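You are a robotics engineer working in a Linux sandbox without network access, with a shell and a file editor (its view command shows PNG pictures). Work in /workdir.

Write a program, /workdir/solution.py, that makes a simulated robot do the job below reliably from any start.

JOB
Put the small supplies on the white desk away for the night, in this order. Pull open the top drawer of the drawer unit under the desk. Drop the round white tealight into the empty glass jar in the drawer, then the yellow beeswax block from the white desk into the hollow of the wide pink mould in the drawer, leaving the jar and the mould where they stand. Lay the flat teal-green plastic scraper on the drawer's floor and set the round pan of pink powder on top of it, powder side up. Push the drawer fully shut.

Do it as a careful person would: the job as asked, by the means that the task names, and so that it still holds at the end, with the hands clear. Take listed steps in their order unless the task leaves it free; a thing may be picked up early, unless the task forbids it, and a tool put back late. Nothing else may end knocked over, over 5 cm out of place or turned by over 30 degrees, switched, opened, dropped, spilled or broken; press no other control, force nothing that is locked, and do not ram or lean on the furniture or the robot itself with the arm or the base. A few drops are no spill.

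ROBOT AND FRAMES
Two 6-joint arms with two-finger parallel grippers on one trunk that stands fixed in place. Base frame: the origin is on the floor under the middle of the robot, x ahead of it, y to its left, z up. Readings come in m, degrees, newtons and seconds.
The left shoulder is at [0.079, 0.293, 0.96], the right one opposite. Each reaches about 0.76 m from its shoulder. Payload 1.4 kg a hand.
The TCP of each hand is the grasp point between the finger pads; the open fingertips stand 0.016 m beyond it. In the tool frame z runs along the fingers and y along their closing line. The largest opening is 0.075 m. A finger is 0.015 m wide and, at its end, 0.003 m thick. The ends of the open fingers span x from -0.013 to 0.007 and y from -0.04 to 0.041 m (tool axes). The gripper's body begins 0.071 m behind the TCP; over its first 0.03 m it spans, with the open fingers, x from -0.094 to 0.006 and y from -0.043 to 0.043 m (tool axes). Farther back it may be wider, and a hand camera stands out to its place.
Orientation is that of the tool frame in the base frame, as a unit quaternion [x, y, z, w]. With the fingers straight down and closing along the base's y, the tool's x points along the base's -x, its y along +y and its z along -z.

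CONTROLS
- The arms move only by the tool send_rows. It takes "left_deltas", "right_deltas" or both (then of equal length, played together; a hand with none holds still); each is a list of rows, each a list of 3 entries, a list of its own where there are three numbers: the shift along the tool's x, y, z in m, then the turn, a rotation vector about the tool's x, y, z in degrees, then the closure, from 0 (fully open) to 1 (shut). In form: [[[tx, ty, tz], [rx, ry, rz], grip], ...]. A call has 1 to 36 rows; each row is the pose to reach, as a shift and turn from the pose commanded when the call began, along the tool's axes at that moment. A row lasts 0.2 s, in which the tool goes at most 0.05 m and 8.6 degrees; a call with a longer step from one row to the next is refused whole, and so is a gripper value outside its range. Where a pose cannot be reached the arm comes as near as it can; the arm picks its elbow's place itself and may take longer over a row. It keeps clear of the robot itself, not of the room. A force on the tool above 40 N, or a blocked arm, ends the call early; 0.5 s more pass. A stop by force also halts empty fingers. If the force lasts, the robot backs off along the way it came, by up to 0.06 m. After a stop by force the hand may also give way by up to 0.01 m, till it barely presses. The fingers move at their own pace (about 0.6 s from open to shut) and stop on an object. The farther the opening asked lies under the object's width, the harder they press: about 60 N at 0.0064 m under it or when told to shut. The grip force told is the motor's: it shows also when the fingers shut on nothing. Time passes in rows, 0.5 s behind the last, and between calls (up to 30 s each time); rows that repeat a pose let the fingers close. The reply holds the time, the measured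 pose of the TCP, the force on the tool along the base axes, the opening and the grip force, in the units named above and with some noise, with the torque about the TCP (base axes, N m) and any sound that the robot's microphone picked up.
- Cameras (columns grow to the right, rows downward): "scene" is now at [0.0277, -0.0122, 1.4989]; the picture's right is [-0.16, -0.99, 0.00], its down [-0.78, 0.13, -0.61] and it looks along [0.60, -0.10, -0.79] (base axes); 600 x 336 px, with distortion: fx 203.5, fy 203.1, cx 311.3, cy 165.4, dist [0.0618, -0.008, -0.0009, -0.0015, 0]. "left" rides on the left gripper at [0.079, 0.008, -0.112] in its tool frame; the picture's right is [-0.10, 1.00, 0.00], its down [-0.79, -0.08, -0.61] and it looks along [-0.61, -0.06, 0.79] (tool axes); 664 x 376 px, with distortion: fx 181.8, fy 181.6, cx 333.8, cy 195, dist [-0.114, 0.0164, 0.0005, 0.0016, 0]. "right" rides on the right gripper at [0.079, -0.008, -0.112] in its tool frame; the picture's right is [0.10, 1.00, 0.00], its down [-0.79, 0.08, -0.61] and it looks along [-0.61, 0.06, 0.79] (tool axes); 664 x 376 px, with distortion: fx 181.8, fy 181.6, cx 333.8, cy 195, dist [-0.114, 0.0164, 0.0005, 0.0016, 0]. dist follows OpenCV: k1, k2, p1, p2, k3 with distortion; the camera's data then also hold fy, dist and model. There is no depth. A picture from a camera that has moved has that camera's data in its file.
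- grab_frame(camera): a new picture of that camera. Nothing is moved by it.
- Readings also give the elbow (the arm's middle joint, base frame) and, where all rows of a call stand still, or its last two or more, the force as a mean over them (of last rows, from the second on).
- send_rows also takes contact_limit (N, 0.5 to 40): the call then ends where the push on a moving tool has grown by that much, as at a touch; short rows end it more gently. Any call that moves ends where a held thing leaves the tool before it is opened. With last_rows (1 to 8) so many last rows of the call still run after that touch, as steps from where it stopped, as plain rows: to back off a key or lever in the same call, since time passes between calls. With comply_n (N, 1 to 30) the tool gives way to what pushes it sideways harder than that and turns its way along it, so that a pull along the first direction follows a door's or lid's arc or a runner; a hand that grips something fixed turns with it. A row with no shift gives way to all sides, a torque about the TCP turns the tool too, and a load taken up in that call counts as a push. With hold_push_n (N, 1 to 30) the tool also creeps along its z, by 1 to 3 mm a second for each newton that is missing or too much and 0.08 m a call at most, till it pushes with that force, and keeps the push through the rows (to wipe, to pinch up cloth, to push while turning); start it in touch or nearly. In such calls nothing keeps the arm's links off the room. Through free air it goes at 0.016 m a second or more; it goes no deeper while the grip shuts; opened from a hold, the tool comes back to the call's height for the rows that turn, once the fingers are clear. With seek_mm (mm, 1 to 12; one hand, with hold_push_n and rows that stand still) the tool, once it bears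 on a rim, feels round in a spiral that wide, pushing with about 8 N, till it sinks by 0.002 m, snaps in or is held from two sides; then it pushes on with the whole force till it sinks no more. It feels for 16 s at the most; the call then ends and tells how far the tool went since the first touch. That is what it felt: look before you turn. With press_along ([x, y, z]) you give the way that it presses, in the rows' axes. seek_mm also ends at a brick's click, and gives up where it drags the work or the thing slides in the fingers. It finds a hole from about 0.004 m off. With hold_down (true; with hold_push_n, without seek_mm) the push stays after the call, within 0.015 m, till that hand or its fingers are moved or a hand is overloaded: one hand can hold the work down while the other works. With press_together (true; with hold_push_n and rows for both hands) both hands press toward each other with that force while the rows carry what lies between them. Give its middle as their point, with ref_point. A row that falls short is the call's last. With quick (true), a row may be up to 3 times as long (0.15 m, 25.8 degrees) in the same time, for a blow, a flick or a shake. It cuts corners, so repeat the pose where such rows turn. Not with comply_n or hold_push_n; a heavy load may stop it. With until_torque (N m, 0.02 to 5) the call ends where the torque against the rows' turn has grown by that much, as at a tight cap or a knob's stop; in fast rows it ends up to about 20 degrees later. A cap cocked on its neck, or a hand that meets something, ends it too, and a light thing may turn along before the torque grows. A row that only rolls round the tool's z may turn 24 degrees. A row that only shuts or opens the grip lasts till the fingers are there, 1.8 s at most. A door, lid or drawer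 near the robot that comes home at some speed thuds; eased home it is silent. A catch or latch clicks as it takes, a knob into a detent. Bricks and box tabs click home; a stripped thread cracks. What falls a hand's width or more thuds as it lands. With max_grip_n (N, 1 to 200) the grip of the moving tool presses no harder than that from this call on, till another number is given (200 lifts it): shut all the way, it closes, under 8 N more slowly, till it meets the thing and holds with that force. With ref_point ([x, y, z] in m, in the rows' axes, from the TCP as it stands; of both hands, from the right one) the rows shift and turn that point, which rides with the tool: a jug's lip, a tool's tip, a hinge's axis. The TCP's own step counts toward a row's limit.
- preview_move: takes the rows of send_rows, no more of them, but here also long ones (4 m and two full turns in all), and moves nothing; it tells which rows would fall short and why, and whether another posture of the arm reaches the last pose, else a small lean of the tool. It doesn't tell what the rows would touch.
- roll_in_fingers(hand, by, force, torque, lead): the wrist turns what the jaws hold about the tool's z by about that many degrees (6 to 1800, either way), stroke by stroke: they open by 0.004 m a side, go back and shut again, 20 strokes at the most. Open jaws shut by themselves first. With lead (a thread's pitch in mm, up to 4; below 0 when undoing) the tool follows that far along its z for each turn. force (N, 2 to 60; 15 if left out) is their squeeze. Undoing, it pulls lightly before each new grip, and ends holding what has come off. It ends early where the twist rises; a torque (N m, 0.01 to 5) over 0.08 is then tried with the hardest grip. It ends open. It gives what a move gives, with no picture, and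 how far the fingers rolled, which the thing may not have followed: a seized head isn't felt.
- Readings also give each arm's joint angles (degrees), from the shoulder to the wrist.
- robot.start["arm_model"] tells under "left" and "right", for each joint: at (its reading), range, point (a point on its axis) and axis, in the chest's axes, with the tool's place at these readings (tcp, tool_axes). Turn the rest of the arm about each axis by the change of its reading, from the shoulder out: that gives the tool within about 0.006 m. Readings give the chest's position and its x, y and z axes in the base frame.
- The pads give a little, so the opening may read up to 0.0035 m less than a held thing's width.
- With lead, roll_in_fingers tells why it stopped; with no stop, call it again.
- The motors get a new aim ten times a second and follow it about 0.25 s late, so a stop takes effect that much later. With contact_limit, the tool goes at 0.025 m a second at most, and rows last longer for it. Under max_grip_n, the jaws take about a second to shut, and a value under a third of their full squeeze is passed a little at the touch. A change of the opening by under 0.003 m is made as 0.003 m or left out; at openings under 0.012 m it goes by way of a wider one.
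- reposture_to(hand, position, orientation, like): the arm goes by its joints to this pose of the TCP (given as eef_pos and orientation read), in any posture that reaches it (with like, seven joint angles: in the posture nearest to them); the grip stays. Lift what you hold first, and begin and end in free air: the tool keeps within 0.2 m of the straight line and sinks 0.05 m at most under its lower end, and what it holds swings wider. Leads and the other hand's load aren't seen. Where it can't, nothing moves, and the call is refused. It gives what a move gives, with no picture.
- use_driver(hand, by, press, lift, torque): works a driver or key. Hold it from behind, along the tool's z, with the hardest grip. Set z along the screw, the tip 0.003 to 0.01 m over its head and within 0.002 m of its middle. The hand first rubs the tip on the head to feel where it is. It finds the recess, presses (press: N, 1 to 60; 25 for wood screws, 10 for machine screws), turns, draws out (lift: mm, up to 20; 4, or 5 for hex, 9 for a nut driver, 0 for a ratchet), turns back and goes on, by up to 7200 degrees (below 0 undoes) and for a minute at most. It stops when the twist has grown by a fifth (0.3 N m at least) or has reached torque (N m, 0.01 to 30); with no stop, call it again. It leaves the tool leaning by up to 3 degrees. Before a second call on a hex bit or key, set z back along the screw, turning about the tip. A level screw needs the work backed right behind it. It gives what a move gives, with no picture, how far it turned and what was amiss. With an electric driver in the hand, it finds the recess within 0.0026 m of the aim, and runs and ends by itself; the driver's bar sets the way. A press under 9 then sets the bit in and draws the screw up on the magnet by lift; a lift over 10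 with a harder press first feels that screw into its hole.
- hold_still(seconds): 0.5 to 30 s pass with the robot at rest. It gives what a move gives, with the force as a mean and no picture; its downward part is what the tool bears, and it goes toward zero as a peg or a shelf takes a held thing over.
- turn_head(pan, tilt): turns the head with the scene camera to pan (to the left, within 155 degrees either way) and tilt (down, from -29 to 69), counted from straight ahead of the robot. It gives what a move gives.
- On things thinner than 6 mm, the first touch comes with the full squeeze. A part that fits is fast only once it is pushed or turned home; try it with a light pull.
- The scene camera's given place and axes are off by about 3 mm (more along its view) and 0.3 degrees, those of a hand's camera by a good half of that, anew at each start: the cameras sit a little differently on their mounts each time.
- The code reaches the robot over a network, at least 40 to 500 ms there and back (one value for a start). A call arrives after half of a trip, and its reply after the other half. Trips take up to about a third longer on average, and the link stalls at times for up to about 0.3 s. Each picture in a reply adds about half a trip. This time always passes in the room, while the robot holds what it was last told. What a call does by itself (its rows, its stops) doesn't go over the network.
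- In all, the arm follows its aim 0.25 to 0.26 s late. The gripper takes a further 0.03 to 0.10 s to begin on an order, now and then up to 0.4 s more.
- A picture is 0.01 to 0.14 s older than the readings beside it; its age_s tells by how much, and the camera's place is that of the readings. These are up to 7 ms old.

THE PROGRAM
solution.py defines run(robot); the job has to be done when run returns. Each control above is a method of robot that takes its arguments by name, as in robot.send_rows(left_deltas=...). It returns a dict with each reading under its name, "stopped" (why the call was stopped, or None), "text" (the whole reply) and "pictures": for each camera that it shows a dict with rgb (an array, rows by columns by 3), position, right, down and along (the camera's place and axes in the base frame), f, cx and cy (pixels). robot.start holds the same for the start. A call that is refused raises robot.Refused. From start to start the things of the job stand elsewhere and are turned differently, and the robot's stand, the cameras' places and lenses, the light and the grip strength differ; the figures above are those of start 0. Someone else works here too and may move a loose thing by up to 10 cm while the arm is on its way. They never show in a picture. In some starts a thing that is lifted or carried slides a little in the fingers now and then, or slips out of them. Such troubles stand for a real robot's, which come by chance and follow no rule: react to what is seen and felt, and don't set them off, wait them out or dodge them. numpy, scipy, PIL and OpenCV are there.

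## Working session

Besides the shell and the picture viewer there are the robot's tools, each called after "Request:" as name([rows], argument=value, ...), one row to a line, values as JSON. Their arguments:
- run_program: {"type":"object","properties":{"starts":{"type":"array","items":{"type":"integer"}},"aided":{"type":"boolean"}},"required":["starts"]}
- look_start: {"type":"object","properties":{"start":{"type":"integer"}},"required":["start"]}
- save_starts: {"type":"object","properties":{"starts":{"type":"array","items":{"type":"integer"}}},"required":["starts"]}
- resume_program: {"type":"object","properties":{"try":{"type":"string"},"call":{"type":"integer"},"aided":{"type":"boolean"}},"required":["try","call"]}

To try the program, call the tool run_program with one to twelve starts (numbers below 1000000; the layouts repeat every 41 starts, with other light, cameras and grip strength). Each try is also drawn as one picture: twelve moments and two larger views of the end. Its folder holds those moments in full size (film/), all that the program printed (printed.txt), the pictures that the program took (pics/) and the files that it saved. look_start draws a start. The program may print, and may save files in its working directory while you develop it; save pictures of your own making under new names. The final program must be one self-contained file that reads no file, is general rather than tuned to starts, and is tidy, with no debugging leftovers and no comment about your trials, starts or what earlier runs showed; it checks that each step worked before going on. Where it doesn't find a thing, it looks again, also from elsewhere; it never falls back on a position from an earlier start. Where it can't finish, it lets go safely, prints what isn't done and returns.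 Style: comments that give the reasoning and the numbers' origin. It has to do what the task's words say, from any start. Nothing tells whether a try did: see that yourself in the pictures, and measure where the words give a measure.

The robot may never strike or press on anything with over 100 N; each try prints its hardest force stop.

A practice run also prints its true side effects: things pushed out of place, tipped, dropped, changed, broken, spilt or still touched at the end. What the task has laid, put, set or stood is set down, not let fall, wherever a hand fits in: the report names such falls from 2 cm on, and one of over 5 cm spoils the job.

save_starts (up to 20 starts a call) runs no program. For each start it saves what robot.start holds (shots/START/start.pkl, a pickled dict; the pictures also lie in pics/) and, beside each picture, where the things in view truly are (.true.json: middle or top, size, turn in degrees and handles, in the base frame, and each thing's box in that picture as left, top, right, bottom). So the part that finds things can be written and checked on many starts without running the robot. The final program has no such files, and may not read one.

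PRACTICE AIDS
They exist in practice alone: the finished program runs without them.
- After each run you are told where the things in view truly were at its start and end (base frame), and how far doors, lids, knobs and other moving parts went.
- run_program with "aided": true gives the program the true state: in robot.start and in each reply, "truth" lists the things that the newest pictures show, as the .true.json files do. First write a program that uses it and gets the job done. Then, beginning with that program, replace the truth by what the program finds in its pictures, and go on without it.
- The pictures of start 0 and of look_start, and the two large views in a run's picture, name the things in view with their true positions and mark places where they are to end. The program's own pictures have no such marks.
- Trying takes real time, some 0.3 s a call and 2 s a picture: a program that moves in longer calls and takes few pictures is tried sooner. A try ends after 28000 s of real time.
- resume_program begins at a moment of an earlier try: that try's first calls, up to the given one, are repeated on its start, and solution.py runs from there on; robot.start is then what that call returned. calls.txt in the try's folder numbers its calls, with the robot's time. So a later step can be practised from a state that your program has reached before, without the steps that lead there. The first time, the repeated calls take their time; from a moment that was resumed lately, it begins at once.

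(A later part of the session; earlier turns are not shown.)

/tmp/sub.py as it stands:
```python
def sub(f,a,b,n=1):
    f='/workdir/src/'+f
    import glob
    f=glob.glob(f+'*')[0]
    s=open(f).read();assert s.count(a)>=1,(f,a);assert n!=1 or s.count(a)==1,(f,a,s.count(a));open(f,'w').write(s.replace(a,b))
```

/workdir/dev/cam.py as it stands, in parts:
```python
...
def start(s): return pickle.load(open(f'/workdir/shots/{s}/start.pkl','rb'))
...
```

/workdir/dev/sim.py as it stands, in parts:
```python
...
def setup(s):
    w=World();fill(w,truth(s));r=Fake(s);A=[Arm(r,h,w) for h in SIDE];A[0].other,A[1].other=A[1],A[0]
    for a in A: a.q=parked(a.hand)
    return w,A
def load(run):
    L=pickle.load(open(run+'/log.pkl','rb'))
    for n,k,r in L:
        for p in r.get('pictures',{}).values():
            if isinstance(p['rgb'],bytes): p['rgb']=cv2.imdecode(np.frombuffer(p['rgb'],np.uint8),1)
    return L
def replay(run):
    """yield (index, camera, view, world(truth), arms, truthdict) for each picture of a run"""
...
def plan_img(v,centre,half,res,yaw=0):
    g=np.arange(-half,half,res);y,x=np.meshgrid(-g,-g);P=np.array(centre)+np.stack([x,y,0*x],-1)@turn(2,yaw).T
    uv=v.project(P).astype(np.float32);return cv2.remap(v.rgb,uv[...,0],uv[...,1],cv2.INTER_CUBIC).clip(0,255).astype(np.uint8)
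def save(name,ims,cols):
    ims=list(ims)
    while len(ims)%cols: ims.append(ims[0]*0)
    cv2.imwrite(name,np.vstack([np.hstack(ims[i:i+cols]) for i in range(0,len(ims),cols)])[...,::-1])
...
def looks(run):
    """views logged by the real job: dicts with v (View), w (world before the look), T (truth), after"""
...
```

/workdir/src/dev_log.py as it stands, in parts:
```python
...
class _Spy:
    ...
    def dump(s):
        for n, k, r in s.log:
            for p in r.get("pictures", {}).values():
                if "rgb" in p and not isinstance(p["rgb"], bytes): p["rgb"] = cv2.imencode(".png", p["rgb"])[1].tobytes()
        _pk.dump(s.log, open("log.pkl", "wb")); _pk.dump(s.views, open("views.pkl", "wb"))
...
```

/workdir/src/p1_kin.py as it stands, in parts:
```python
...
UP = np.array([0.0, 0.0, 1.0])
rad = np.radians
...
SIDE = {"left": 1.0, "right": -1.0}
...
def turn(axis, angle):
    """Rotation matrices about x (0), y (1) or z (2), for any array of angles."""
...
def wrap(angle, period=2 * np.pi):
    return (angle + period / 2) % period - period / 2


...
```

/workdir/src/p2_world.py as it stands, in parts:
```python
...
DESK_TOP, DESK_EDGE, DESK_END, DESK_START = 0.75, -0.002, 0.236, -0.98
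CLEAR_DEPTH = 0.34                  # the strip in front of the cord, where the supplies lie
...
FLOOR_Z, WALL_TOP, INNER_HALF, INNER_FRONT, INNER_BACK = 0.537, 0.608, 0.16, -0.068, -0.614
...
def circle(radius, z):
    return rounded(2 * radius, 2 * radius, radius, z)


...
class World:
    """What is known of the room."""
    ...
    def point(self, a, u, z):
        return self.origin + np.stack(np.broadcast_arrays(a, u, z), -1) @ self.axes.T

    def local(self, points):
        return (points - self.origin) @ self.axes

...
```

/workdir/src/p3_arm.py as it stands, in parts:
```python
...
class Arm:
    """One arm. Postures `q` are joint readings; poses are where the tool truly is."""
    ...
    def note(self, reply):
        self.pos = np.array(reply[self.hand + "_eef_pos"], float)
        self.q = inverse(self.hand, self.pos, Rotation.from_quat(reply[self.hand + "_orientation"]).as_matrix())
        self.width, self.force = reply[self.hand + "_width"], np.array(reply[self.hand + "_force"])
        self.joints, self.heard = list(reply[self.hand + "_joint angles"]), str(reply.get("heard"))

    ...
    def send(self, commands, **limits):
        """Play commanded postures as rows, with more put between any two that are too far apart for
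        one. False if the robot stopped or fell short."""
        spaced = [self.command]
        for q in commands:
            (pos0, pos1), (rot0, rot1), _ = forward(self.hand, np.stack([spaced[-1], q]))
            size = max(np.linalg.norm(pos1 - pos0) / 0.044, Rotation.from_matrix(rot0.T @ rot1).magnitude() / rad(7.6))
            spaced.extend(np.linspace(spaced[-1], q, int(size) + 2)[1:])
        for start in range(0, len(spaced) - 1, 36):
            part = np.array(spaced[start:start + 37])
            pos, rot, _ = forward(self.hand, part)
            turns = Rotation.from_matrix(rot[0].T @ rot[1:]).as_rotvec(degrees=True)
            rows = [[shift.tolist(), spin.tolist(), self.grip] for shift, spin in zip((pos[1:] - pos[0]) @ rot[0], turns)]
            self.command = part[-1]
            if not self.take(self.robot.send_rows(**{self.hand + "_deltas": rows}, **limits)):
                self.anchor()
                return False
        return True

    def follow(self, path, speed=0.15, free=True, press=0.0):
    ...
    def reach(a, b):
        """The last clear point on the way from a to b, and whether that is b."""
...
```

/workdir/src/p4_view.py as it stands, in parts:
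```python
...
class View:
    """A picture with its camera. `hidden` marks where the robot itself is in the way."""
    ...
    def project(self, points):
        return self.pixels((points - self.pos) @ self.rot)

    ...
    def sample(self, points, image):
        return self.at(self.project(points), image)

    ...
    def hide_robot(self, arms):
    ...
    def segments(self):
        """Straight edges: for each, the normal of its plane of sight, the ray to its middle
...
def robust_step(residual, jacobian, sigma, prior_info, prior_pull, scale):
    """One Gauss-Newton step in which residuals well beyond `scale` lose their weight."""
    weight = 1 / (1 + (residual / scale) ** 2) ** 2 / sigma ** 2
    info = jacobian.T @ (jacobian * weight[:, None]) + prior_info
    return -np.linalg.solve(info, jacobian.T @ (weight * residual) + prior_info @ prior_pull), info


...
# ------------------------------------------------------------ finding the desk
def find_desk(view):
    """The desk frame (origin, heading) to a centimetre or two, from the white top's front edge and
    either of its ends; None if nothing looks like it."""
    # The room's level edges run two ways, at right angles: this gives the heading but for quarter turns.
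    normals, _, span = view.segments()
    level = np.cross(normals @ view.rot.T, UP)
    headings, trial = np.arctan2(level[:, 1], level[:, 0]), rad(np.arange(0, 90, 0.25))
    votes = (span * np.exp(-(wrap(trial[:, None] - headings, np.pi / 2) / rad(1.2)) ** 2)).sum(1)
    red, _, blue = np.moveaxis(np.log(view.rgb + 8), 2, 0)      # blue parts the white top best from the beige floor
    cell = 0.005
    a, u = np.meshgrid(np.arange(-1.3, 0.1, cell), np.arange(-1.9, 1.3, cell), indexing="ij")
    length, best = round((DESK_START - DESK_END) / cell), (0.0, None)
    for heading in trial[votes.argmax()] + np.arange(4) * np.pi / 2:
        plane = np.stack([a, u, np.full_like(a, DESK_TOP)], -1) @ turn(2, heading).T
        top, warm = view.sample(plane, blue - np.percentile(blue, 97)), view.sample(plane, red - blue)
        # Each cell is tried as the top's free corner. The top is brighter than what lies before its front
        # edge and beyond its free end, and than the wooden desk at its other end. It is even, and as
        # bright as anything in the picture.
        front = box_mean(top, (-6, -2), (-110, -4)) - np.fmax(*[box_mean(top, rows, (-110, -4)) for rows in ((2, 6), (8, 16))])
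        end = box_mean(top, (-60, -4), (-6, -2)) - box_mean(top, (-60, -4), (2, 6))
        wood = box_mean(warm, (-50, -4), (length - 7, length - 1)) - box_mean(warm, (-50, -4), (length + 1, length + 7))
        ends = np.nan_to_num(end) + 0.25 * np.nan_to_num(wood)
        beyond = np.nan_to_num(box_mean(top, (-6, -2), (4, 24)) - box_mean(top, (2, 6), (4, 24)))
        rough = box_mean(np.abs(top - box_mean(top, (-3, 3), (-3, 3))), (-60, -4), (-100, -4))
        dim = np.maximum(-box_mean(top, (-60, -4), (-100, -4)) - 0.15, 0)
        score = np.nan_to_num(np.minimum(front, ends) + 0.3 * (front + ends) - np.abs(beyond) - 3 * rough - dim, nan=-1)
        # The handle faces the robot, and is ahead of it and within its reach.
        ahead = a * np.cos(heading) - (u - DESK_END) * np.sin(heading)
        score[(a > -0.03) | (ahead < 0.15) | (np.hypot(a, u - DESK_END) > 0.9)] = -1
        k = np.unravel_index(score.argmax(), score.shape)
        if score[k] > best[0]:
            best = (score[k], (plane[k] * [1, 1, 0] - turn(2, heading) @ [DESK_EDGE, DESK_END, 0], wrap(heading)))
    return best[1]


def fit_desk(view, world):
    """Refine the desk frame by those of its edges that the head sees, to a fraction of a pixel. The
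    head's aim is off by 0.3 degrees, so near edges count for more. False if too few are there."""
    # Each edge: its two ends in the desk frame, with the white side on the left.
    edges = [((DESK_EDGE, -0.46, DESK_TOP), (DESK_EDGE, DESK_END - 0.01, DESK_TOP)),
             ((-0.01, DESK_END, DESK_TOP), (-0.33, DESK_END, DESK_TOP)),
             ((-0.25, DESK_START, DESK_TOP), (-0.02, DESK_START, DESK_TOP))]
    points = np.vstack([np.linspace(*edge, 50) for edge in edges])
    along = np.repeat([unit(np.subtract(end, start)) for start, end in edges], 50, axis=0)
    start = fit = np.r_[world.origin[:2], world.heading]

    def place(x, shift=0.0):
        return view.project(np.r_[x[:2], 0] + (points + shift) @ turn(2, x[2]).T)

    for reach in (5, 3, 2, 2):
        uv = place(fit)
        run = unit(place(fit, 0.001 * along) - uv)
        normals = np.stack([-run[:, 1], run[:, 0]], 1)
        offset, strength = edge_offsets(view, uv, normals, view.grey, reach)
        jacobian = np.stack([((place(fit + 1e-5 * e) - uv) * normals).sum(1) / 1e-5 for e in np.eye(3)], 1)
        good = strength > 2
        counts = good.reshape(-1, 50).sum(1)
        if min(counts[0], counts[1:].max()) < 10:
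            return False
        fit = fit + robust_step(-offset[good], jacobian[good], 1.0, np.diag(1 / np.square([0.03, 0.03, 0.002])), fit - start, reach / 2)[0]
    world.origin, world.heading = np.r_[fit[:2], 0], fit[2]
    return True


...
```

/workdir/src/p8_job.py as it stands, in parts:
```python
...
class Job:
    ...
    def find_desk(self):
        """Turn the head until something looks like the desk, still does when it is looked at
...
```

```bash
cd /workdir && cat dev/sim.py /tmp/v3.py src/dev_log.py src/dev_a.py; cat dev/judge.py; ls runs | tail -20; ls shots | wc -l
```

```text
import sys,pickle,json,glob,time
exec(''.join(open(f).read() for f in sorted(glob.glob('/workdir/src/p*.py'))))
np.set_printoptions(precision=3,suppress=True,linewidth=200)
NAMES={'tealight':'tealight','yellow beeswax block':'block','green plastic wax scraper':'scraper','pan of pink mica':'pan','red glue tape roller':'roller','spare candle jar':'jar','flat pink lotus mould':'mould'}
SZ={'roller':(.08,.038,.016,.012),'pegs':(.09,.09,.015,.002)}
class Fake:
    def __init__(s,n): s.start=pickle.load(open(f'/workdir/shots/{n}/start.pkl','rb'))
def truth(s):
    th={}
    for c in ['scene','left','right']:
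        for t in json.load(open(f'/workdir/shots/{s}/pics/000_{c}.true.json'))['things']: th[t['name']]=t
    return th
def fill(w,T):
    dr=T['top drawer unit drawer'];w.heading=np.arctan2(dr['axis'][1],dr['axis'][0]);w.opening=dr['now']
    w.origin=np.array(dr['handles'][0])-w.axes[:,0]*dr['now'];w.origin[2]=0
    for k,n in NAMES.items():
        if k in T: w.things[n]=Thing(n,[*T[k]['centre'][:2],T[k]['foot_top_z'][0]],rad(T[k]['yaw']),SZ.get(n))
def setup(s):
    w=World();fill(w,truth(s));r=Fake(s);A=[Arm(r,h,w) for h in SIDE];A[0].other,A[1].other=A[1],A[0]
    for a in A: a.q=parked(a.hand)
    return w,A
def load(run):
    L=pickle.load(open(run+'/log.pkl','rb'))
    for n,k,r in L:
        for p in r.get('pictures',{}).values():
            if isinstance(p['rgb'],bytes): p['rgb']=cv2.imdecode(np.frombuffer(p['rgb'],np.uint8),1)
    return L
def replay(run):
    """yield (index, camera, view, world(truth), arms, truthdict) for each picture of a run"""
    L=load(run);class_=type('R',(),{'start':L[0][2]});w=World();A=[Arm(class_,h,w) for h in SIDE];A[0].other,A[1].other=A[1],A[0];T={}
    for i,(n,k,r) in enumerate(L):
        for t in r.get('truth') or []:
            d=T.get('top drawer unit drawer')
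            if t['name']=='yellow beeswax block' and d and np.cross(d['axis'],np.subtract(t['centre'],d['centre']))[2]<-0.9: continue
            T[t['name']]=t
        if 'top drawer unit drawer' in T: fill(w,T)
        if 'left_eef_pos' in r:
            for a in A: a.note(r)
        if n=='grab_frame':
            c=k['camera'];p=r['pictures'][c]
            if c=='scene': v=View(p);v.hide_robot(A)
            else: v=hand_view(A[c=='right'],p)
            yield i,c,v,w,A,T
def plan_img(v,centre,half,res,yaw=0):
    g=np.arange(-half,half,res);y,x=np.meshgrid(-g,-g);P=np.array(centre)+np.stack([x,y,0*x],-1)@turn(2,yaw).T
    uv=v.project(P).astype(np.float32);return cv2.remap(v.rgb,uv[...,0],uv[...,1],cv2.INTER_CUBIC).clip(0,255).astype(np.uint8)
def save(name,ims,cols):
    ims=list(ims)
    while len(ims)%cols: ims.append(ims[0]*0)
    cv2.imwrite(name,np.vstack([np.hstack(ims[i:i+cols]) for i in range(0,len(ims),cols)])[...,::-1])
def views(pattern='*'):
    for f in sorted(glob.glob(f'/tmp/views/{pattern}.pkl')):
        for d in pickle.load(open(f,'rb')):
            v=View.__new__(View);v.__dict__.update(d['v']);v.rgb=v.rgb.astype(np.float32);v.grey=v.rgb.mean(2);d['v']=v
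            w=World();w.origin,w.heading,w.opening=d['origin'],d['heading'],d['opening']
            for n,t in d['T'].items(): w.things[n]=Thing(n,[*t['centre'][:2],t['foot_top_z'][0]],rad(t['yaw']),SZ.get(n))
            d['w']=w;yield d
def crop(v,P,half,size=220,marks=()):
    uv=v.project(np.array(P));k=size/(2*half)
    M=np.array([[k,0,size/2-k*uv[0]],[0,k,size/2-k*uv[1]]]);im=cv2.warpAffine(v.rgb,M,(size,size),flags=cv2.INTER_CUBIC).clip(0,255).astype(np.uint8)
    for pts,col in marks:
        for p in np.reshape(pts,(-1,2)): cv2.circle(im,tuple(np.round(M@np.r_[p,1]).astype(int).tolist()),1,col,-1)
    return im
def looks(run):
    """views logged by the real job: dicts with v (View), w (world before the look), T (truth), after"""
    L=pickle.load(open(f'/workdir/runs/{run}/log.pkl','rb'))
    for d in pickle.load(open(f'/workdir/runs/{run}/views.pkl','rb')):
        v=View.__new__(View);v.__dict__.update(d['v']);v.hidden=cv2.imdecode(np.frombuffer(v.hidden,np.uint8),0)
        v.rgb=cv2.imdecode(np.frombuffer(L[d['i']][2]['pictures'][d['cam']]['rgb'],np.uint8),1).astype(np.float32);v.grey=v.rgb.mean(2);d['v']=v
        for key,src in(('w','before'),('w2','after')):
            w=World();w.origin,w.heading,w.opening=d['origin'],d['heading'],d['opening']
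            for n,t in d[src].items(): w.things[n]=Thing.__new__(Thing);w.things[n].__dict__.update(t)
            d[key]=w
        d['run']=run;yield d
def plot(Y,X=None,title='',size=(300,200),lim=None):
    Y=np.array(Y,float).reshape(len(Y),-1);X=np.arange(len(Y)) if X is None else np.array(X,float)
    im=np.full((size[1],size[0],3),255,np.uint8);m=lim or max(np.abs(Y).max(),1e-6)*1.05
    px=10+(X-X.min())/max(np.ptp(X),1e-9)*(size[0]-20);py=size[1]/2*(1-Y/m)
    cv2.line(im,(0,size[1]//2),(size[0],size[1]//2),(190,190,190));cv2.rectangle(im,(0,0),size,(120,120,120))
    for k in range(Y.shape[1]):
        c=[(220,0,0),(0,160,0),(0,0,230),(0,0,0),(200,0,200),(0,180,180)][k];P=np.int32(np.c_[px,py[:,k]]);cv2.polylines(im,[P],False,c,1,cv2.LINE_AA)
        for p in P: cv2.circle(im,tuple(p.tolist()),2,c,-1)
    cv2.putText(im,'%s +-%.2g'%(title,m),(3,13),0,.42,(0,0,0),1);return im
exec(open('/workdir/dev/sim.py').read())
import warnings;warnings.simplefilter('ignore')
def test(tag,v,w):
    t0=time.time();d=find_desk(v)
    if d is None: return tag+' None'
    w2=World();w2.origin,w2.heading=d
    e0=w.local(w2.origin)[:2]*1000
    ok=fit_desk(v,w2);e=w.local(w2.origin)[:2]*1000
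    return '%s %d,%d>%s%d,%d,%.1f'%(tag,*e0,'' if ok else 'X',*e,np.degrees(wrap(w2.heading-w.heading)))
for s in (13,14,20,26,28,22,2,11,34):
    print(s,*[test('|',v,w) for i,c,v,w,A,T in replay('runs/017_start%d'%s)])
out=[]
for s in range(40):
    w,A=setup(s)
    for a in A: a.note(a.robot.start)
    v=View(A[0].robot.start['pictures']['scene']);v.hide_robot(A);out.append(test('|%d:'%s,v,w))
print(*out)


# ---- development only
import pickle as _pk, time as _tm, traceback as _tb, copy as _cp
NAMES={'tealight':'tealight','yellow beeswax block':'block','green plastic wax scraper':'scraper','pan of pink mica':'pan','red glue tape roller':'roller','spare candle jar':'jar','flat pink lotus mould':'mould'}
class _Spy:
    def __init__(s, robot):
        s._r = robot; s.log = [("start", {}, robot.start)]; s.start = robot.start; s.Refused = robot.Refused
        s.truth = {}; s._t(robot.start); s.f = open("trace.txt", "w"); s.views = []; s.notes = []
    def _t(s, r):
        for t in r.get("truth") or []:
            d = s.truth.get("top drawer unit drawer")
            if t["name"] == "yellow beeswax block" and d and np.cross(d["axis"], np.subtract(t["centre"], d["centre"]))[2] < -0.9: continue
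            s.truth[t["name"]] = t
    def __getattr__(s, name):
        def call(**k):
            r = getattr(s._r, name)(**k); s.log.append((name, k, r)); s._t(r)
            extra = [l for l in r["text"].split("\n") if not l.startswith(("left_", "right_", "chest", "head", "time_s", "taken", "stops so")) and "allow" not in l]
            h = "left" if "left_deltas" in k else "right" if "right_deltas" in k else k.get("hand")
            if h and h + "_eef_pos" in r:
                s.f.write(f"  #{len(s.log)-1} {r['time_s']} {h[0]} n={len(k.get(h+'_deltas', []))} {r[h+'_eef_pos']} F{r[h+'_force']} w={r[h+'_width']} g={r[h+'_grip_force']} {r['stopped'] or ''} {extra or ''}\n")
                if r['stopped'] or extra: s.say("!!", len(s.log)-1, r['stopped'] or '', extra or '')
            else: s.f.write(f"  #{len(s.log)-1} {name} {k} {extra or ''}\n")
            s.f.flush(); return r
        return call
    def say(s, *a):
        if a[0] == "look": return
        s.f.write(" ".join(str(x) for x in a) + "\n"); s.f.flush()
    def dump(s):
        for n, k, r in s.log:
            for p in r.get("pictures", {}).values():
                if "rgb" in p and not isinstance(p["rgb"], bytes): p["rgb"] = cv2.imencode(".png", p["rgb"])[1].tobytes()
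        _pk.dump(s.log, open("log.pkl", "wb")); _pk.dump(s.views, open("views.pkl", "wb"))
_look = Job.look
def _l(self, arm=None, target=None, ignore=()):
    w, R = self.world, self.robot
    before = {n: dict(t.__dict__) for n, t in _cp.deepcopy(w.things).items()}; t0 = _tm.process_time()
    sight = _look(self, arm, target, ignore); v = sight.view
    T = {NAMES[k]: dict(t) for k, t in R.truth.items() if k in NAMES}
    d = {k: x for k, x in v.__dict__.items() if k not in ("rgb", "grey", "hidden")}; d["hidden"] = cv2.imencode(".png", v.hidden)[1].tobytes()
    R.views.append(dict(i=len(R.log) - 1, cam=arm.hand if arm else "scene", v=d, origin=w.origin, heading=w.heading, opening=w.opening, T=T, before=before,
        after={n: dict(t.__dict__) for n, t in _cp.deepcopy(w.things).items()}, seen=sight.seen, sought=list(self.sought), missing=list(self.missing), ignore=ignore,
        pose=arm and arm.pose(), shift=arm and arm.shift.copy(), width=arm and arm.width, load=arm and arm.load and dict(name=arm.load.thing.name, middle=arm.load.middle.copy(), shape=arm.load.shape)))
    def err(n):
        if n not in T or n not in w.things: return ""
        return str(np.round(1000 * (w.things[n].pos[:2] - T[n]["centre"][:2])).astype(int)).replace(" ", ",").replace(",,", ",").replace("[,", "[")
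    R.say("L%d" % (len(R.log) - 1), arm.hand[0] if arm else "head", *[n[:3] + err(n) for n in self.sought if n in sight.seen], *[n[:3] for n in BYSTANDERS if n in w.things],
          "sh" + str(np.round(1000 * arm.shift).astype(int)) if arm else "", "%.1fs" % (_tm.process_time() - t0))
    return sight
Job.look = _l
np.set_printoptions(precision=4, suppress=True, linewidth=200)
_run = run
def run(robot):
    robot = _Spy(robot)
    try: _run(robot)
    except Exception: print(_tb.format_exc()[-600:]); robot.say(_tb.format_exc())
    robot.dump()
# python3 dev/judge.py 012 [-v]: outcome of aided runs from the logged truth
exec(open('/workdir/dev/sim.py').read())
import os,re
for f in sorted(glob.glob(f'/workdir/runs/{sys.argv[1]}*/log.pkl'),key=lambda f:int(f.split('start')[1].split('/')[0])):
    run=os.path.dirname(f);L=pickle.load(open(f,'rb'));T={};first={};last={};jumps=[];prev={}
    for i,(n,k,r) in enumerate(L):
        tr={t['name']:t for t in r.get('truth') or []}
        if 'top drawer unit drawer' in tr: D=tr['top drawer unit drawer']
        if not tr: continue
        try: D
        except NameError: continue
        w=World();fill(w,{'top drawer unit drawer':D})
        for t in r.get('truth') or []:
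            if t['name'] not in NAMES: continue
            p=w.local(np.array(t['centre']))
            if p[1]<-.9: continue
            if p[2]<.64:
                if 'top drawer unit drawer' not in tr: continue
                p=p-[D['now'],0,0]
            nm=NAMES[t['name']];last[nm]=(p,t['tilt'],t['foot_top_z'][0],t['yaw']);first.setdefault(nm,last[nm])
    tr=open(run+'/trace.txt').read();g=lambda n:last.get(n,(np.full(3,9.),0,0,0))
    d=lambda a,b:1000*np.linalg.norm((g(a)[0]-g(b)[0])[:2])
    F=max([np.linalg.norm(r[h+'_force']) for n,k,r in L for h in SIDE if h+'_force' in r])
    print(os.path.basename(run),'hd%d'%round(np.degrees(w.heading)),'t%d'%L[-2][2].get('time_s',0),
      'tea %.0f z%.3f t%.0f|blk %.0f z%.3f t%.0f|scr z%.3f|pan %.0f z%.3f t%.0f'%(d('tealight','jar'),g('tealight')[2],g('tealight')[1],d('block','mould'),g('block')[2],g('block')[1],g('scraper')[2],d('pan','scraper'),g('pan')[2],g('pan')[1]),
      '|mv',*['%s%.0f'%(n[0],1000*np.linalg.norm((first[n][0]-last[n][0])[:2])) for n in('jar','mould','roller') if n in first],'|dr %.4f F%.0f'%(D['now'],F),
      'moves',len(re.findall('^move',tr,re.M)),'drags',len(re.findall('^drag',tr,re.M)),'slips',tr.count('SLIPPED'),
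      'J',np.round(first['jar'][0][:2],2) if 'jar' in first else '','M',np.round(first['mould'][0][:2],2) if 'mould' in first else '',open(run+'/printed.txt').read()[:70].strip())
    del D
017_start2
017_start20
017_start22
017_start26
017_start28
017_start34
018_start21
018_start5
019_start21
019_start5
020_start21
020_start5
021_start0
021_start13
021_start14
021_start15
021_start16
021_start21
021_start4
021_start7
40
```

```bash
cd /workdir && cat > /tmp/w1.py <<'E'
exec(open('/workdir/dev/sim.py').read())
import warnings;warnings.simplefilter('ignore')
ims=[]
for s in (13,15):
    for i,c,v,w,A,T in replay('runs/021_start%d'%s):
        d=find_desk(v);txt='None'
        im=v.rgb.astype(np.uint8).copy()
        if d:
            w2=World();w2.origin,w2.heading=d
            e0=w.local(w2.origin)[:2]*1000
            for P in (np.linspace(w2.point(0,-.98,.75),w2.point(0,.236,.75),40),np.linspace(w2.point(-.4,.236,.75),w2.point(0,.236,.75),15)):
                for p in v.project(P): cv2.circle(im,tuple(np.int32(p).tolist()),1,(255,0,0),-1)
            ok=fit_desk(v,w2);e=w.local(w2.origin)[:2]*1000
            txt='%d,%d>%s%d,%d,%.1f'%(*e0,'' if ok else 'X',*e,np.degrees(wrap(w2.heading-w.heading)))
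        print(s,i,txt);cv2.putText(im,'%d %d %s'%(s,i,txt),(5,20),0,.6,(255,255,0),2);ims.append(cv2.resize(im,None,fx=.7,fy=.7,interpolation=cv2.INTER_AREA))
    print(open('runs/021_start%d/trace.txt'%s).read().count('desk'),[l for l in open('runs/021_start%d/trace.txt'%s) if not l.startswith('  #')])
save('/tmp/a.png',ims[:4]+ims[-12:-8]+ims[-4:],3)
E
python3 /tmp/w1.py
```

```text
13 6 10,-22>8,-20,0.2
13 8 -471,116>X-471,116,90.0
13 10 8,-6>6,-2,0.0
13 12 -471,116>X-471,116,90.0
13 14 15,-2>20,1,0.2
13 16 -471,116>X-471,116,90.0
13 18 13,-126>8,-123,0.0
13 20 -466,116>-465,118,90.0
13 22 8,-6>3,0,0.0
13 24 -471,116>X-471,116,90.0
13 26 390,-83>381,-84,180.0
13 28 13,-1>9,1,-0.0
13 30 -471,96>X-471,96,90.0
13 32 8,-6>3,-3,0.1
13 34 13,-376>9,-376,-0.0
13 36 -466,96>X-466,96,90.0
0 []
15 6 -1,228>5,220,0.0
15 8 0,14>4,6,-0.2
15 10 13,223>7,237,-0.0
15 12 0,14>4,6,-0.2
15 14 0,14>4,6,-0.2
15 16 -3,214>5,226,-0.2
15 18 13,13>5,6,-0.0
15 20 6,214>5,225,-0.2
15 22 325,148>X325,148,-90.0
15 24 -389,-138>X-389,-138,-0.2
15 26 8,213>3,225,-0.1
15 28 3,13>4,7,-0.0
15 30 13,243>X13,243,0.0
15 32 -1,13>4,7,-0.0
15 34 -4,14>4,6,-0.2
15 36 11,214>5,226,-0.2
0 []
```

View /tmp/a.png

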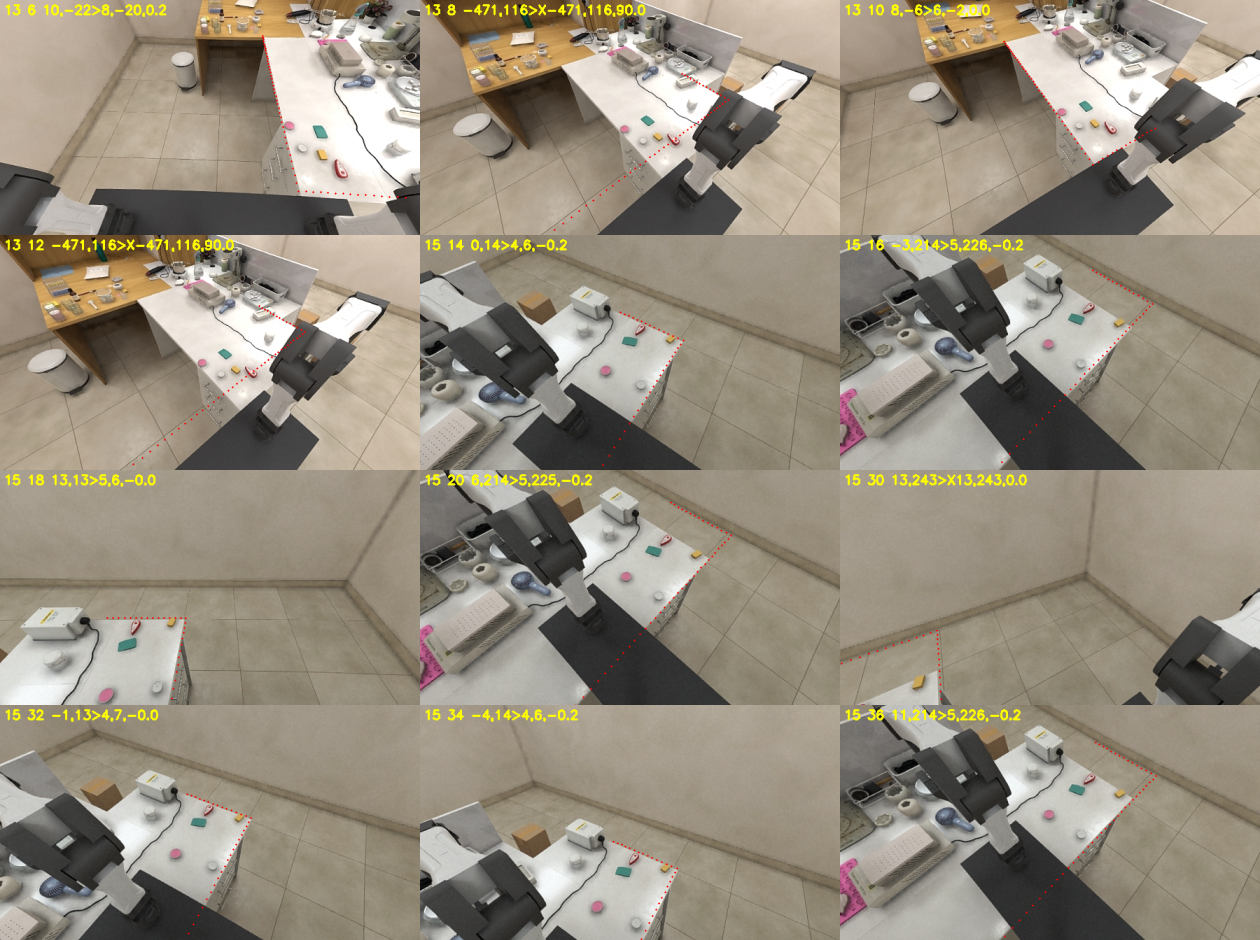

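```bash
cd /workdir && cat > /tmp/w2.py <<'E'
exec(open('/workdir/dev/sim.py').read())
import warnings;warnings.simplefilter('ignore')
import os
D=[]
for s in range(40):
    w,A=setup(s)
    for a in A: a.note(a.robot.start)
    v=View(A[0].robot.start['pictures']['scene']);v.hide_robot(A);D.append(('s%d'%s,[v],w.origin,w.heading))
import copy
for f in sorted(glob.glob('runs/0[12]*/log.pkl')):
    run=os.path.dirname(f)
    if int(run[5:8])<12: continue
    L=load(run);class_=type('R',(),{'start':L[0][2]});w=World();A=[Arm(class_,h,w) for h in SIDE];A[0].other,A[1].other=A[1],A[0]
    s=int(run.split('start')[1]);w0,_=setup(s%41);V=[]
    for n,k,r in L:
        if 'left_eef_pos' in r:
            for a in A: a.note(r)
        if n=='grab_frame':
            if k['camera']!='scene': break
            v=View(r['pictures']['scene']);v.hide_robot(A);V.append(v)
    if V: D.append((run[5:],V,w0.origin,w0.heading))
for n,V,o,h in D:
    for v in V: v.rgb=v.rgb.astype(np.uint8);v.grey=None
pickle.dump([(n,[v.__dict__ for v in V],o,h) for n,V,o,h in D],open('/tmp/deskviews.pkl','wb'))
print([(n,len(V)) for n,V,o,h in D[40:]])
E
python3 /tmp/w2.py
cat > /tmp/dl.py <<'E'
exec(open('/workdir/dev/sim.py').read())
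import warnings;warnings.simplefilter('ignore')
def deskdata(f='/tmp/deskviews.pkl'):
    for n,V,o,h in pickle.load(open(f,'rb')):
        W=[]
        for d in V:
            v=View.__new__(View);v.__dict__.update(d);v.rgb=v.rgb.astype(np.float32);v.grey=v.rgb.mean(2);W.append(v)
        w=World();w.origin,w.heading=o,h
        yield n,W,w
E
cat > /tmp/w3.py <<'E'
exec(open('/tmp/dl.py').read())
ims=[]
for n,V,w in deskdata():
    if n not in ('s0','s5','s8','s22','s7','s26','021_start13','021_start15','s18','s33'): continue
    v=V[0]
    a,u=np.meshgrid(np.arange(-1.1,0.6,.007),np.arange(-1.4,0.8,.007))
    P=w.point(a,u,DESK_TOP)
    rgb=np.stack([v.sample(P,v.rgb[...,k]) for k in range(3)],-1)
    ims.append(np.nan_to_num(rgb).astype(np.uint8))
save('/tmp/a.png',ims,5)
E
python3 /tmp/w3.py
```

```text
[('012_start7', 3), ('012_start8', 3), ('013_start0', 3), ('013_start11', 5), ('013_start22', 4), ('013_start3', 3), ('014_start1', 3), ('014_start11', 3), ('014_start2', 3), ('014_start22', 3), ('014_start3', 3), ('014_start4', 3), ('014_start5', 3), ('014_start6', 3), ('016_start10', 3), ('016_start11', 3), ('016_start12', 3), ('016_start13', 7), ('016_start14', 4), ('016_start17', 3), ('016_start21', 3), ('016_start22', 3), ('016_start3', 3), ('016_start9', 3), ('017_start11', 4), ('017_start13', 4), ('017_start14', 4), ('017_start2', 4), ('017_start20', 4), ('017_start22', 4), ('017_start26', 4), ('017_start28', 4), ('017_start34', 4), ('021_start0', 3), ('021_start13', 16), ('021_start14', 3), ('021_start15', 16), ('021_start16', 3), ('021_start21', 3), ('021_start4', 3), ('021_start7', 3)]
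```

View /tmp/a.png

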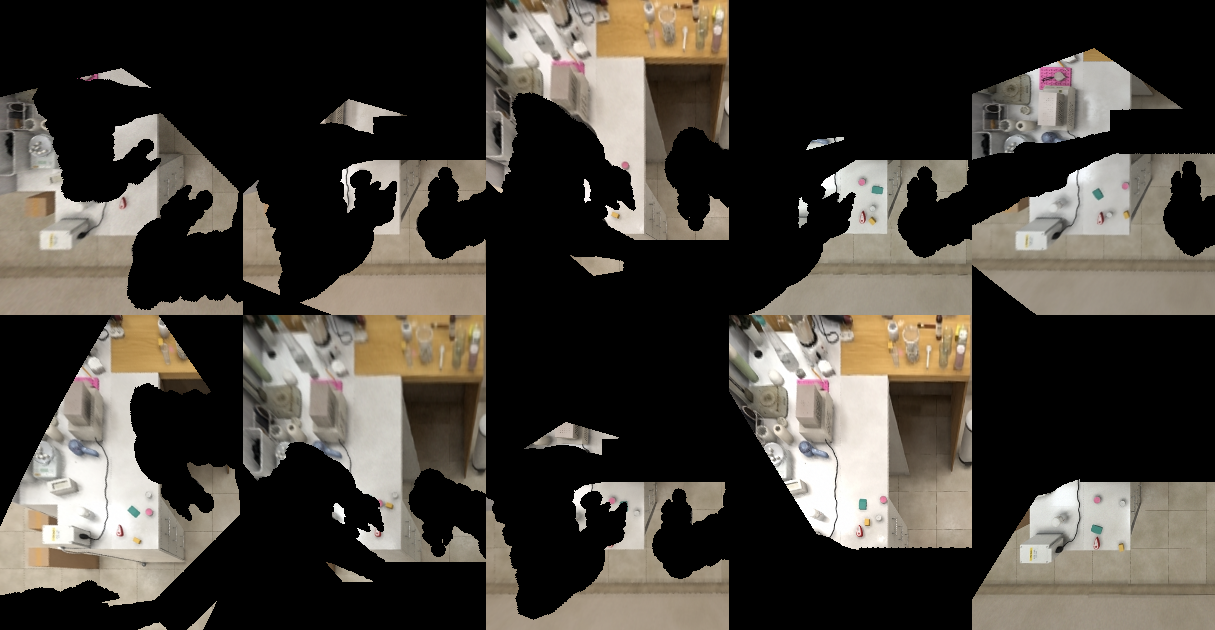

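```bash
cd /workdir && cat > /tmp/w4.py <<'E'
exec(open('/tmp/dl.py').read())
R={}
for n,V,w in deskdata():
    v=V[0]
    if n[0]=='s' and int(n[1:])%2: continue
    red,_,blue=np.moveaxis(np.log(v.rgb+8),2,0);ref=np.percentile(blue,97);warm=red-blue
    wr=np.median(warm[blue>np.percentile(blue,92)])
    out=[]
    for name,(a0,a1,u0,u1) in dict(strip=(-.3,-.02,-.95,.22),end=(-.3,-.02,.1,.22),unit=(.01,.04,-.15,.2),floor=(.2,.4,0,.4),beyond=(-.4,0,.3,.45),wood=(-.25,.2,-1.08,-1.0)).items():
        a,u=np.meshgrid(np.arange(a0,a1,.01),np.arange(u0,u1,.01));P=w.point(a,u,DESK_TOP)
        b,c=v.sample(P,blue-ref),v.sample(P,warm-wr)
        if np.isfinite(b).sum()>20: R.setdefault(name,[]).append([np.nanmedian(b),np.nanmedian(c)])
for k,x in R.items():
    x=np.array(x);print(k,len(x),'bright',np.percentile(x[:,0],[0,10,50,90,100]),'warm',np.percentile(x[:,1],[0,10,50,90,100]))
E
python3 /tmp/w4.py
```

```text
strip 61 bright [-0.157 -0.125 -0.088 -0.065 -0.041] warm [0.007 0.009 0.022 0.036 0.065]
end 61 bright [-0.204 -0.169 -0.085 -0.03  -0.01 ] warm [0.004 0.012 0.025 0.039 0.069]
unit 61 bright [-0.662 -0.622 -0.572 -0.516 -0.476] warm [0.065 0.076 0.098 0.124 0.138]
floor 61 bright [-0.642 -0.609 -0.517 -0.457 -0.44 ] warm [0.139 0.152 0.169 0.186 0.219]
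beyond 51 bright [-0.532 -0.474 -0.438 -0.342 -0.331] warm [0.113 0.118 0.163 0.18  0.19 ]
wood 25 bright [-0.958 -0.914 -0.855 -0.821 -0.712] warm [0.624 0.642 0.692 0.71  0.716]
```

```bash
cd /workdir && cat /tmp/sub.py && grep -n "box_mean\|kernel_mean" src/p*.py | grep -v "^src/p4" ; cat > /tmp/e1.py <<'E'
exec(open('/tmp/sub.py').read())
s=open('/workdir/src/p4_view.py').read()
i=s.index('def find_desk(view):');j=s.index('def fit_desk')
new='''def find_desk(view):
    """The desk frame (origin, heading) to a centimetre or two: where the desk's top best covers what
    is white in the picture, with the wooden desk at its far end. None if nothing looks like it."""
    # The room's level edges run two ways, at right angles: this gives the heading but for quarter turns.
    normals, _, span = view.segments()
    level = np.cross(normals @ view.rot.T, UP)
    headings, trial = np.arctan2(level[:, 1], level[:, 0]), rad(np.arange(0, 90, 0.25))
    votes = (span * np.exp(-(wrap(trial[:, None] - headings, np.pi / 2) / rad(1.2)) ** 2)).sum(1)
    # The top is the brightest thing in the room. Against that, in log units, its dimmest part is 0.2
    # darker and 0.07 redder; the floor is at least 0.33 darker and 0.11 redder, the wood 0.6 redder.
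    red, _, blue = np.moveaxis(np.log(view.rgb + 8), 2, 0)
    brightest = blue > np.percentile(blue, 95)
    warm = red - blue - np.median((red - blue)[brightest])
    white = np.clip((blue - np.median(blue[brightest]) - 1.5 * warm + 0.38) / 0.1, -1, 1)
    wooden = np.clip((warm - 0.4) / 0.1, -1, 1)
    cell = 0.005
    a, u = np.meshgrid(np.arange(-1.6, 0.4, cell), np.arange(-2.0, 1.3, cell), indexing="ij")

    def total(image, a0, a1, u0, u1):
        """For each cell as the frame's origin, the integral of what is seen of `image` over a rectangle."""
        sums = cv2.integral(np.nan_to_num(view.sample(plane, image))) * cell ** 2
        rows = [np.clip(np.arange(len(a)) + round(end / cell), 0, len(a))[:, None] for end in (a0, a1)]
        cols = [np.clip(np.arange(a.shape[1]) + round(end / cell), 0, a.shape[1]) for end in (u0, u1)]
        return sums[rows[1], cols[1]] - sums[rows[0], cols[1]] - sums[rows[1], cols[0]] + sums[rows[0], cols[0]]

    best = (0.05, None)                 # m2 of white, at the least
    for heading in trial[votes.argmax()] + np.arange(4) * np.pi / 2:
        plane = np.stack([a, u, np.full_like(a, DESK_TOP)], -1) @ turn(2, heading).T
        # Clutter covers half of the top behind the clear strip, so there dark counts for little.
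        score = (total(white, -CLEAR_DEPTH, DESK_EDGE, DESK_START, DESK_END) + total(wooden, -0.25, 0.3, -1.1, DESK_START)
                 + total(0.4 * white + 0.25, -0.7, -CLEAR_DEPTH, DESK_START, DESK_END))
        # The handle faces the robot, and is ahead of it and within its reach.
        score[(a > -0.03) | (plane[..., 0] < 0.15) | (np.hypot(a, u) > 0.9)] = 0
        k = np.unravel_index(score.argmax(), score.shape)
        if score[k] > best[0]:
            best = (score[k], (plane[k] * [1, 1, 0], wrap(heading)))
    return best[1]


'''
open('/workdir/src/p4_view.py','w').write(s[:i]+new+s[j:])
E
python3 /tmp/e1.py
cat > /tmp/w5.py <<'E'
exec(open('/tmp/dl.py').read())
E=[];t0=time.time()
for n,V,w in deskdata(*sys.argv[1:]):
    out=[]
    for k,v in enumerate(V):
        d=find_desk(v)
        if d is None: out.append('%d:None'%k);continue
        w2=World();w2.origin,w2.heading=d
        e0=w.local(w2.origin)[:2]*1000
        ok=fit_desk(v,w2);e=w.local(w2.origin)[:2]*1000;h=np.degrees(wrap(w2.heading-w.heading))
        if np.abs(e0).max()>25 or not ok or np.abs(e).max()>12 or abs(h)>.5: out.append('%d:%d,%d>%s%d,%d,%.1f'%(k,*e0,'' if ok else 'X',*e,h))
        else: E.append([*e0,*e,h])
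    if out: print(n,len(V),*out)
E=np.array(E);print(len(E),E.mean(0),E.std(0),time.time()-t0)
E
python3 /tmp/w5.py
```

```text
def sub(f,a,b,n=1):
    f='/workdir/src/'+f
    import glob
    f=glob.glob(f+'*')[0]
    s=open(f).read();assert s.count(a)>=1,(f,a);assert n!=1 or s.count(a)==1,(f,a,s.count(a));open(f,'w').write(s.replace(a,b))
s6 1 0:0,16>0,13,-0.3
s7 1 0:6,-15>4,-22,0.0
s9 1 0:1,19>0,15,0.0
s13 1 0:6,-5>X6,-5,0.0
s34 1 0:1,19>2,15,0.0
012_start7 3 1:-3,-15>0,-21,0.0 2:1,-15>0,-21,0.0
013_start11 5 2:-29,3>X-29,3,0.2
014_start6 3 0:1,18>0,12,-0.4
016_start13 7 5:1122,-10>X1122,-10,90.0
016_start14 4 1:10,16>5,14,-0.2
016_start9 3 0:-3,19>1,17,0.0 1:-3,14>-4,12,-0.0
017_start11 4 2:None
017_start13 4 3:6,9>X6,9,0.0
017_start14 4 1:10,21>5,15,-0.2
017_start34 4 0:0,19>2,15,0.2 1:0,20>0,14,-0.2 2:4,19>4,13,0.2 3:0,19>2,16,0.2
021_start13 16 10:1122,-10>X1122,-10,90.0
021_start15 16 8:222,130>X222,130,-180.0 12:None
021_start16 3 0:-238,-349>X-238,-349,-90.0
021_start7 3 1:1,-15>0,-21,0.0 2:1,-15>0,-21,0.0
180 [3.841 5.104 4.636 2.479 0.038] [3.981 5.851 3.602 4.574 0.186] 108.90422201156616
```

```bash
cd /workdir && cat > /tmp/w6.py <<'E'
exec(open('/workdir/dev/sim.py').read())
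ims=[]
for run in ('021_start7','021_start14','021_start16','021_start0','017_start22','017_start34'):
  try:
    for d in looks(run):
        if d['cam']=='scene' and d['opening']>.4:
            w=d['w'];v=d['v'];im=plan_img(v,w.point(.25,0,WALL_TOP),.35,.0018,w.heading);
            ims.append(im);break
  except Exception as e: print(run,e)
save('/tmp/a.png',ims,3)
E
python3 /tmp/w6.py
```

```text
(no output)
```

View /tmp/a.png

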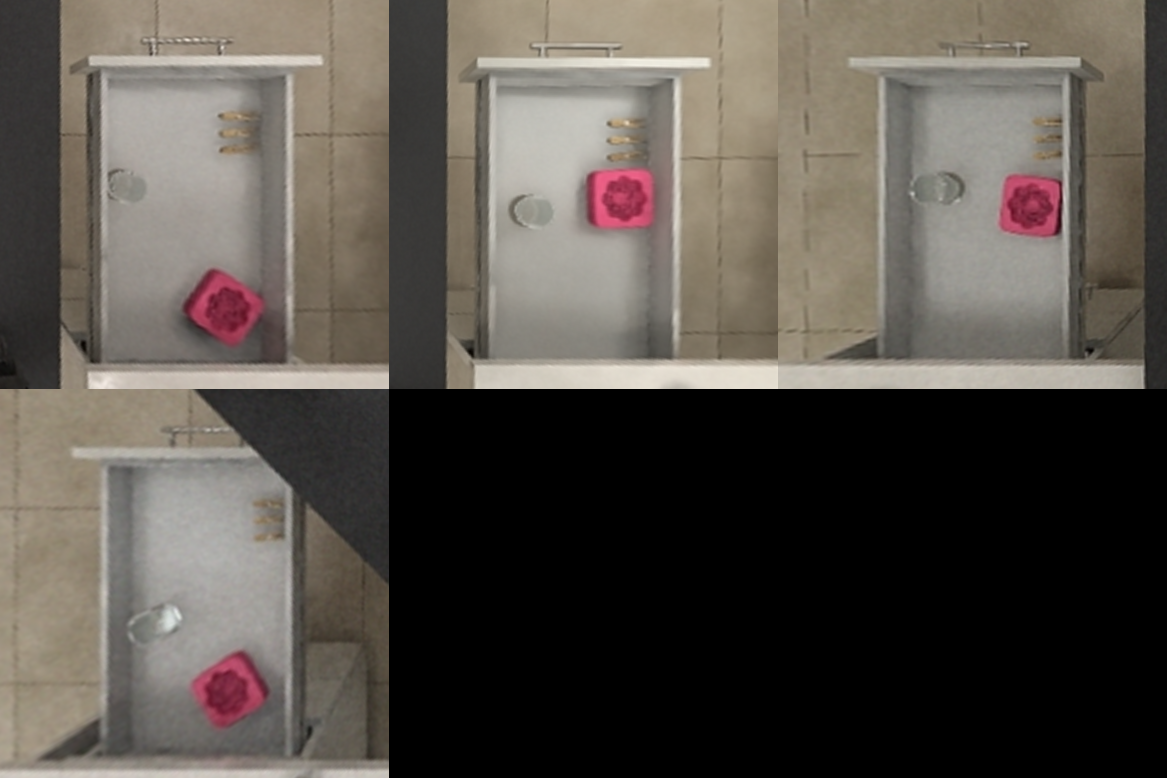

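```bash
cd /workdir && cat > /tmp/w7.py <<'E'
exec(open('/tmp/dl.py').read())
for s in (7,14,16,0,4,21):
    w,_=setup(s)
    for d in looks('021_start%d'%s):
        print(s,w.local(d['origin'])*1000);break
ims=[]
for n,V,w in deskdata():
    if n in('021_start7','017_start34','016_start9'):
      for v in V[:2]:
        im=v.rgb.astype(np.uint8).copy()
        for P in (np.linspace(w.point(0,-.98,.75),w.point(0,.236,.75),40),np.linspace(w.point(-.4,.236,.75),w.point(0,.236,.75),15),np.linspace(w.point(-.3,-.98,.75),w.point(0,-.98,.75),8)):
            for p in v.project(P): cv2.circle(im,tuple(np.int32(np.round(p)).tolist()),0,(255,0,0),-1)
        im[v.hidden>0]//=2
        ims.append(im)
save('/tmp/a.png',ims,2)
E
python3 /tmp/w7.py
```

```text
7 [ 0.925 -4.182  0.   ]
14 [8.198 4.845 0.   ]
16 [-4.449  0.378  0.   ]
0 [-2.307  4.849  0.   ]
4 [4.478 2.912 0.   ]
21 [4.873 3.95  0.   ]
```

View /tmp/a.png

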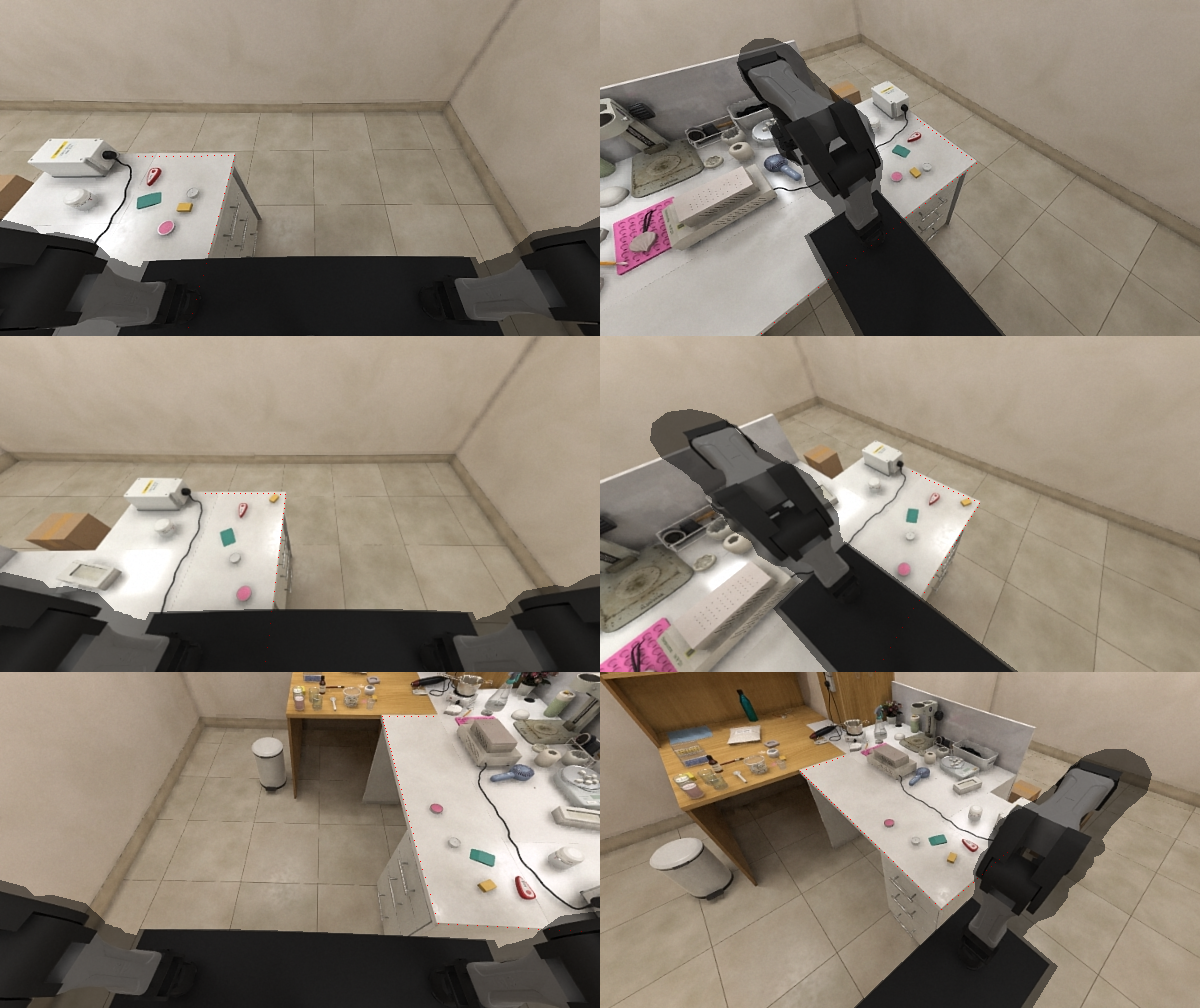

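```bash
cd /workdir && cat > /tmp/e2.py <<'E'
exec(open('/tmp/sub.py').read())
sub('p4','''    """Refine the desk frame by those of its edges that the head sees, to a fraction of a pixel. The
    head's aim is off by 0.3 degrees, so near edges count for more. False if too few are there."""
    # Each edge: its two ends in the desk frame, with the white side on the left.
    edges = [((DESK_EDGE, -0.46, DESK_TOP), (DESK_EDGE, DESK_END - 0.01, DESK_TOP)),''','''    """Refine the desk frame by the top's front edge and one of its ends, to a fraction of a pixel.
    False if they are not there."""
    # Each edge: its two ends in the desk frame, with the white side on the left. The front edge looks
    # 4 mm farther out than it is, since its bright face shows as well.
    edges = [((DESK_EDGE + 0.004, -0.46, DESK_TOP), (DESK_EDGE + 0.004, DESK_END - 0.01, DESK_TOP)),''')
sub('p4','''            return False
        fit = fit + robust_step(''','''            return False
        good[100:] &= counts[1] < 20    # the head's aim is off by 0.3 degrees: the far end is the last resort
        fit = fit + robust_step(''')
E
python3 /tmp/e2.py; python3 /tmp/w5.py
```

```text
s6 1 0:0,16>-3,13,-0.3
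s9 1 0:1,19>-3,15,0.0
s13 1 0:6,-5>X6,-5,0.0
s34 1 0:1,19>-1,15,0.0
013_start11 5 2:-29,3>X-29,3,0.2
014_start6 3 0:1,18>-3,12,-0.4
016_start13 7 5:1122,-10>X1122,-10,90.0
016_start14 4 1:10,16>11,14,-0.2
016_start9 3 0:-3,19>-2,17,0.0 1:-3,14>-8,12,-0.0 2:-6,6>-8,12,-0.2
017_start11 4 2:None
017_start13 4 1:11,4>X11,4,0.0 3:6,9>X6,9,0.0
017_start14 4 1:10,21>11,15,-0.2
017_start26 4 1:6,0>12,0,0.1
017_start28 4 1:9,-6>X9,-6,0.2
017_start34 4 0:0,19>-1,15,0.2 1:0,20>-3,14,-0.2 2:4,19>0,13,0.2 3:0,19>-1,16,0.2
021_start13 16 10:1122,-10>X1122,-10,90.0 14:11,0>16,0,0.0
021_start15 16 8:222,130>X222,130,-180.0 12:None
021_start16 3 0:-238,-349>X-238,-349,-90.0
180 [3.709 4.658 0.741 2.416 0.039] [3.832 6.652 3.77  4.489 0.185] 99.84669804573059
```

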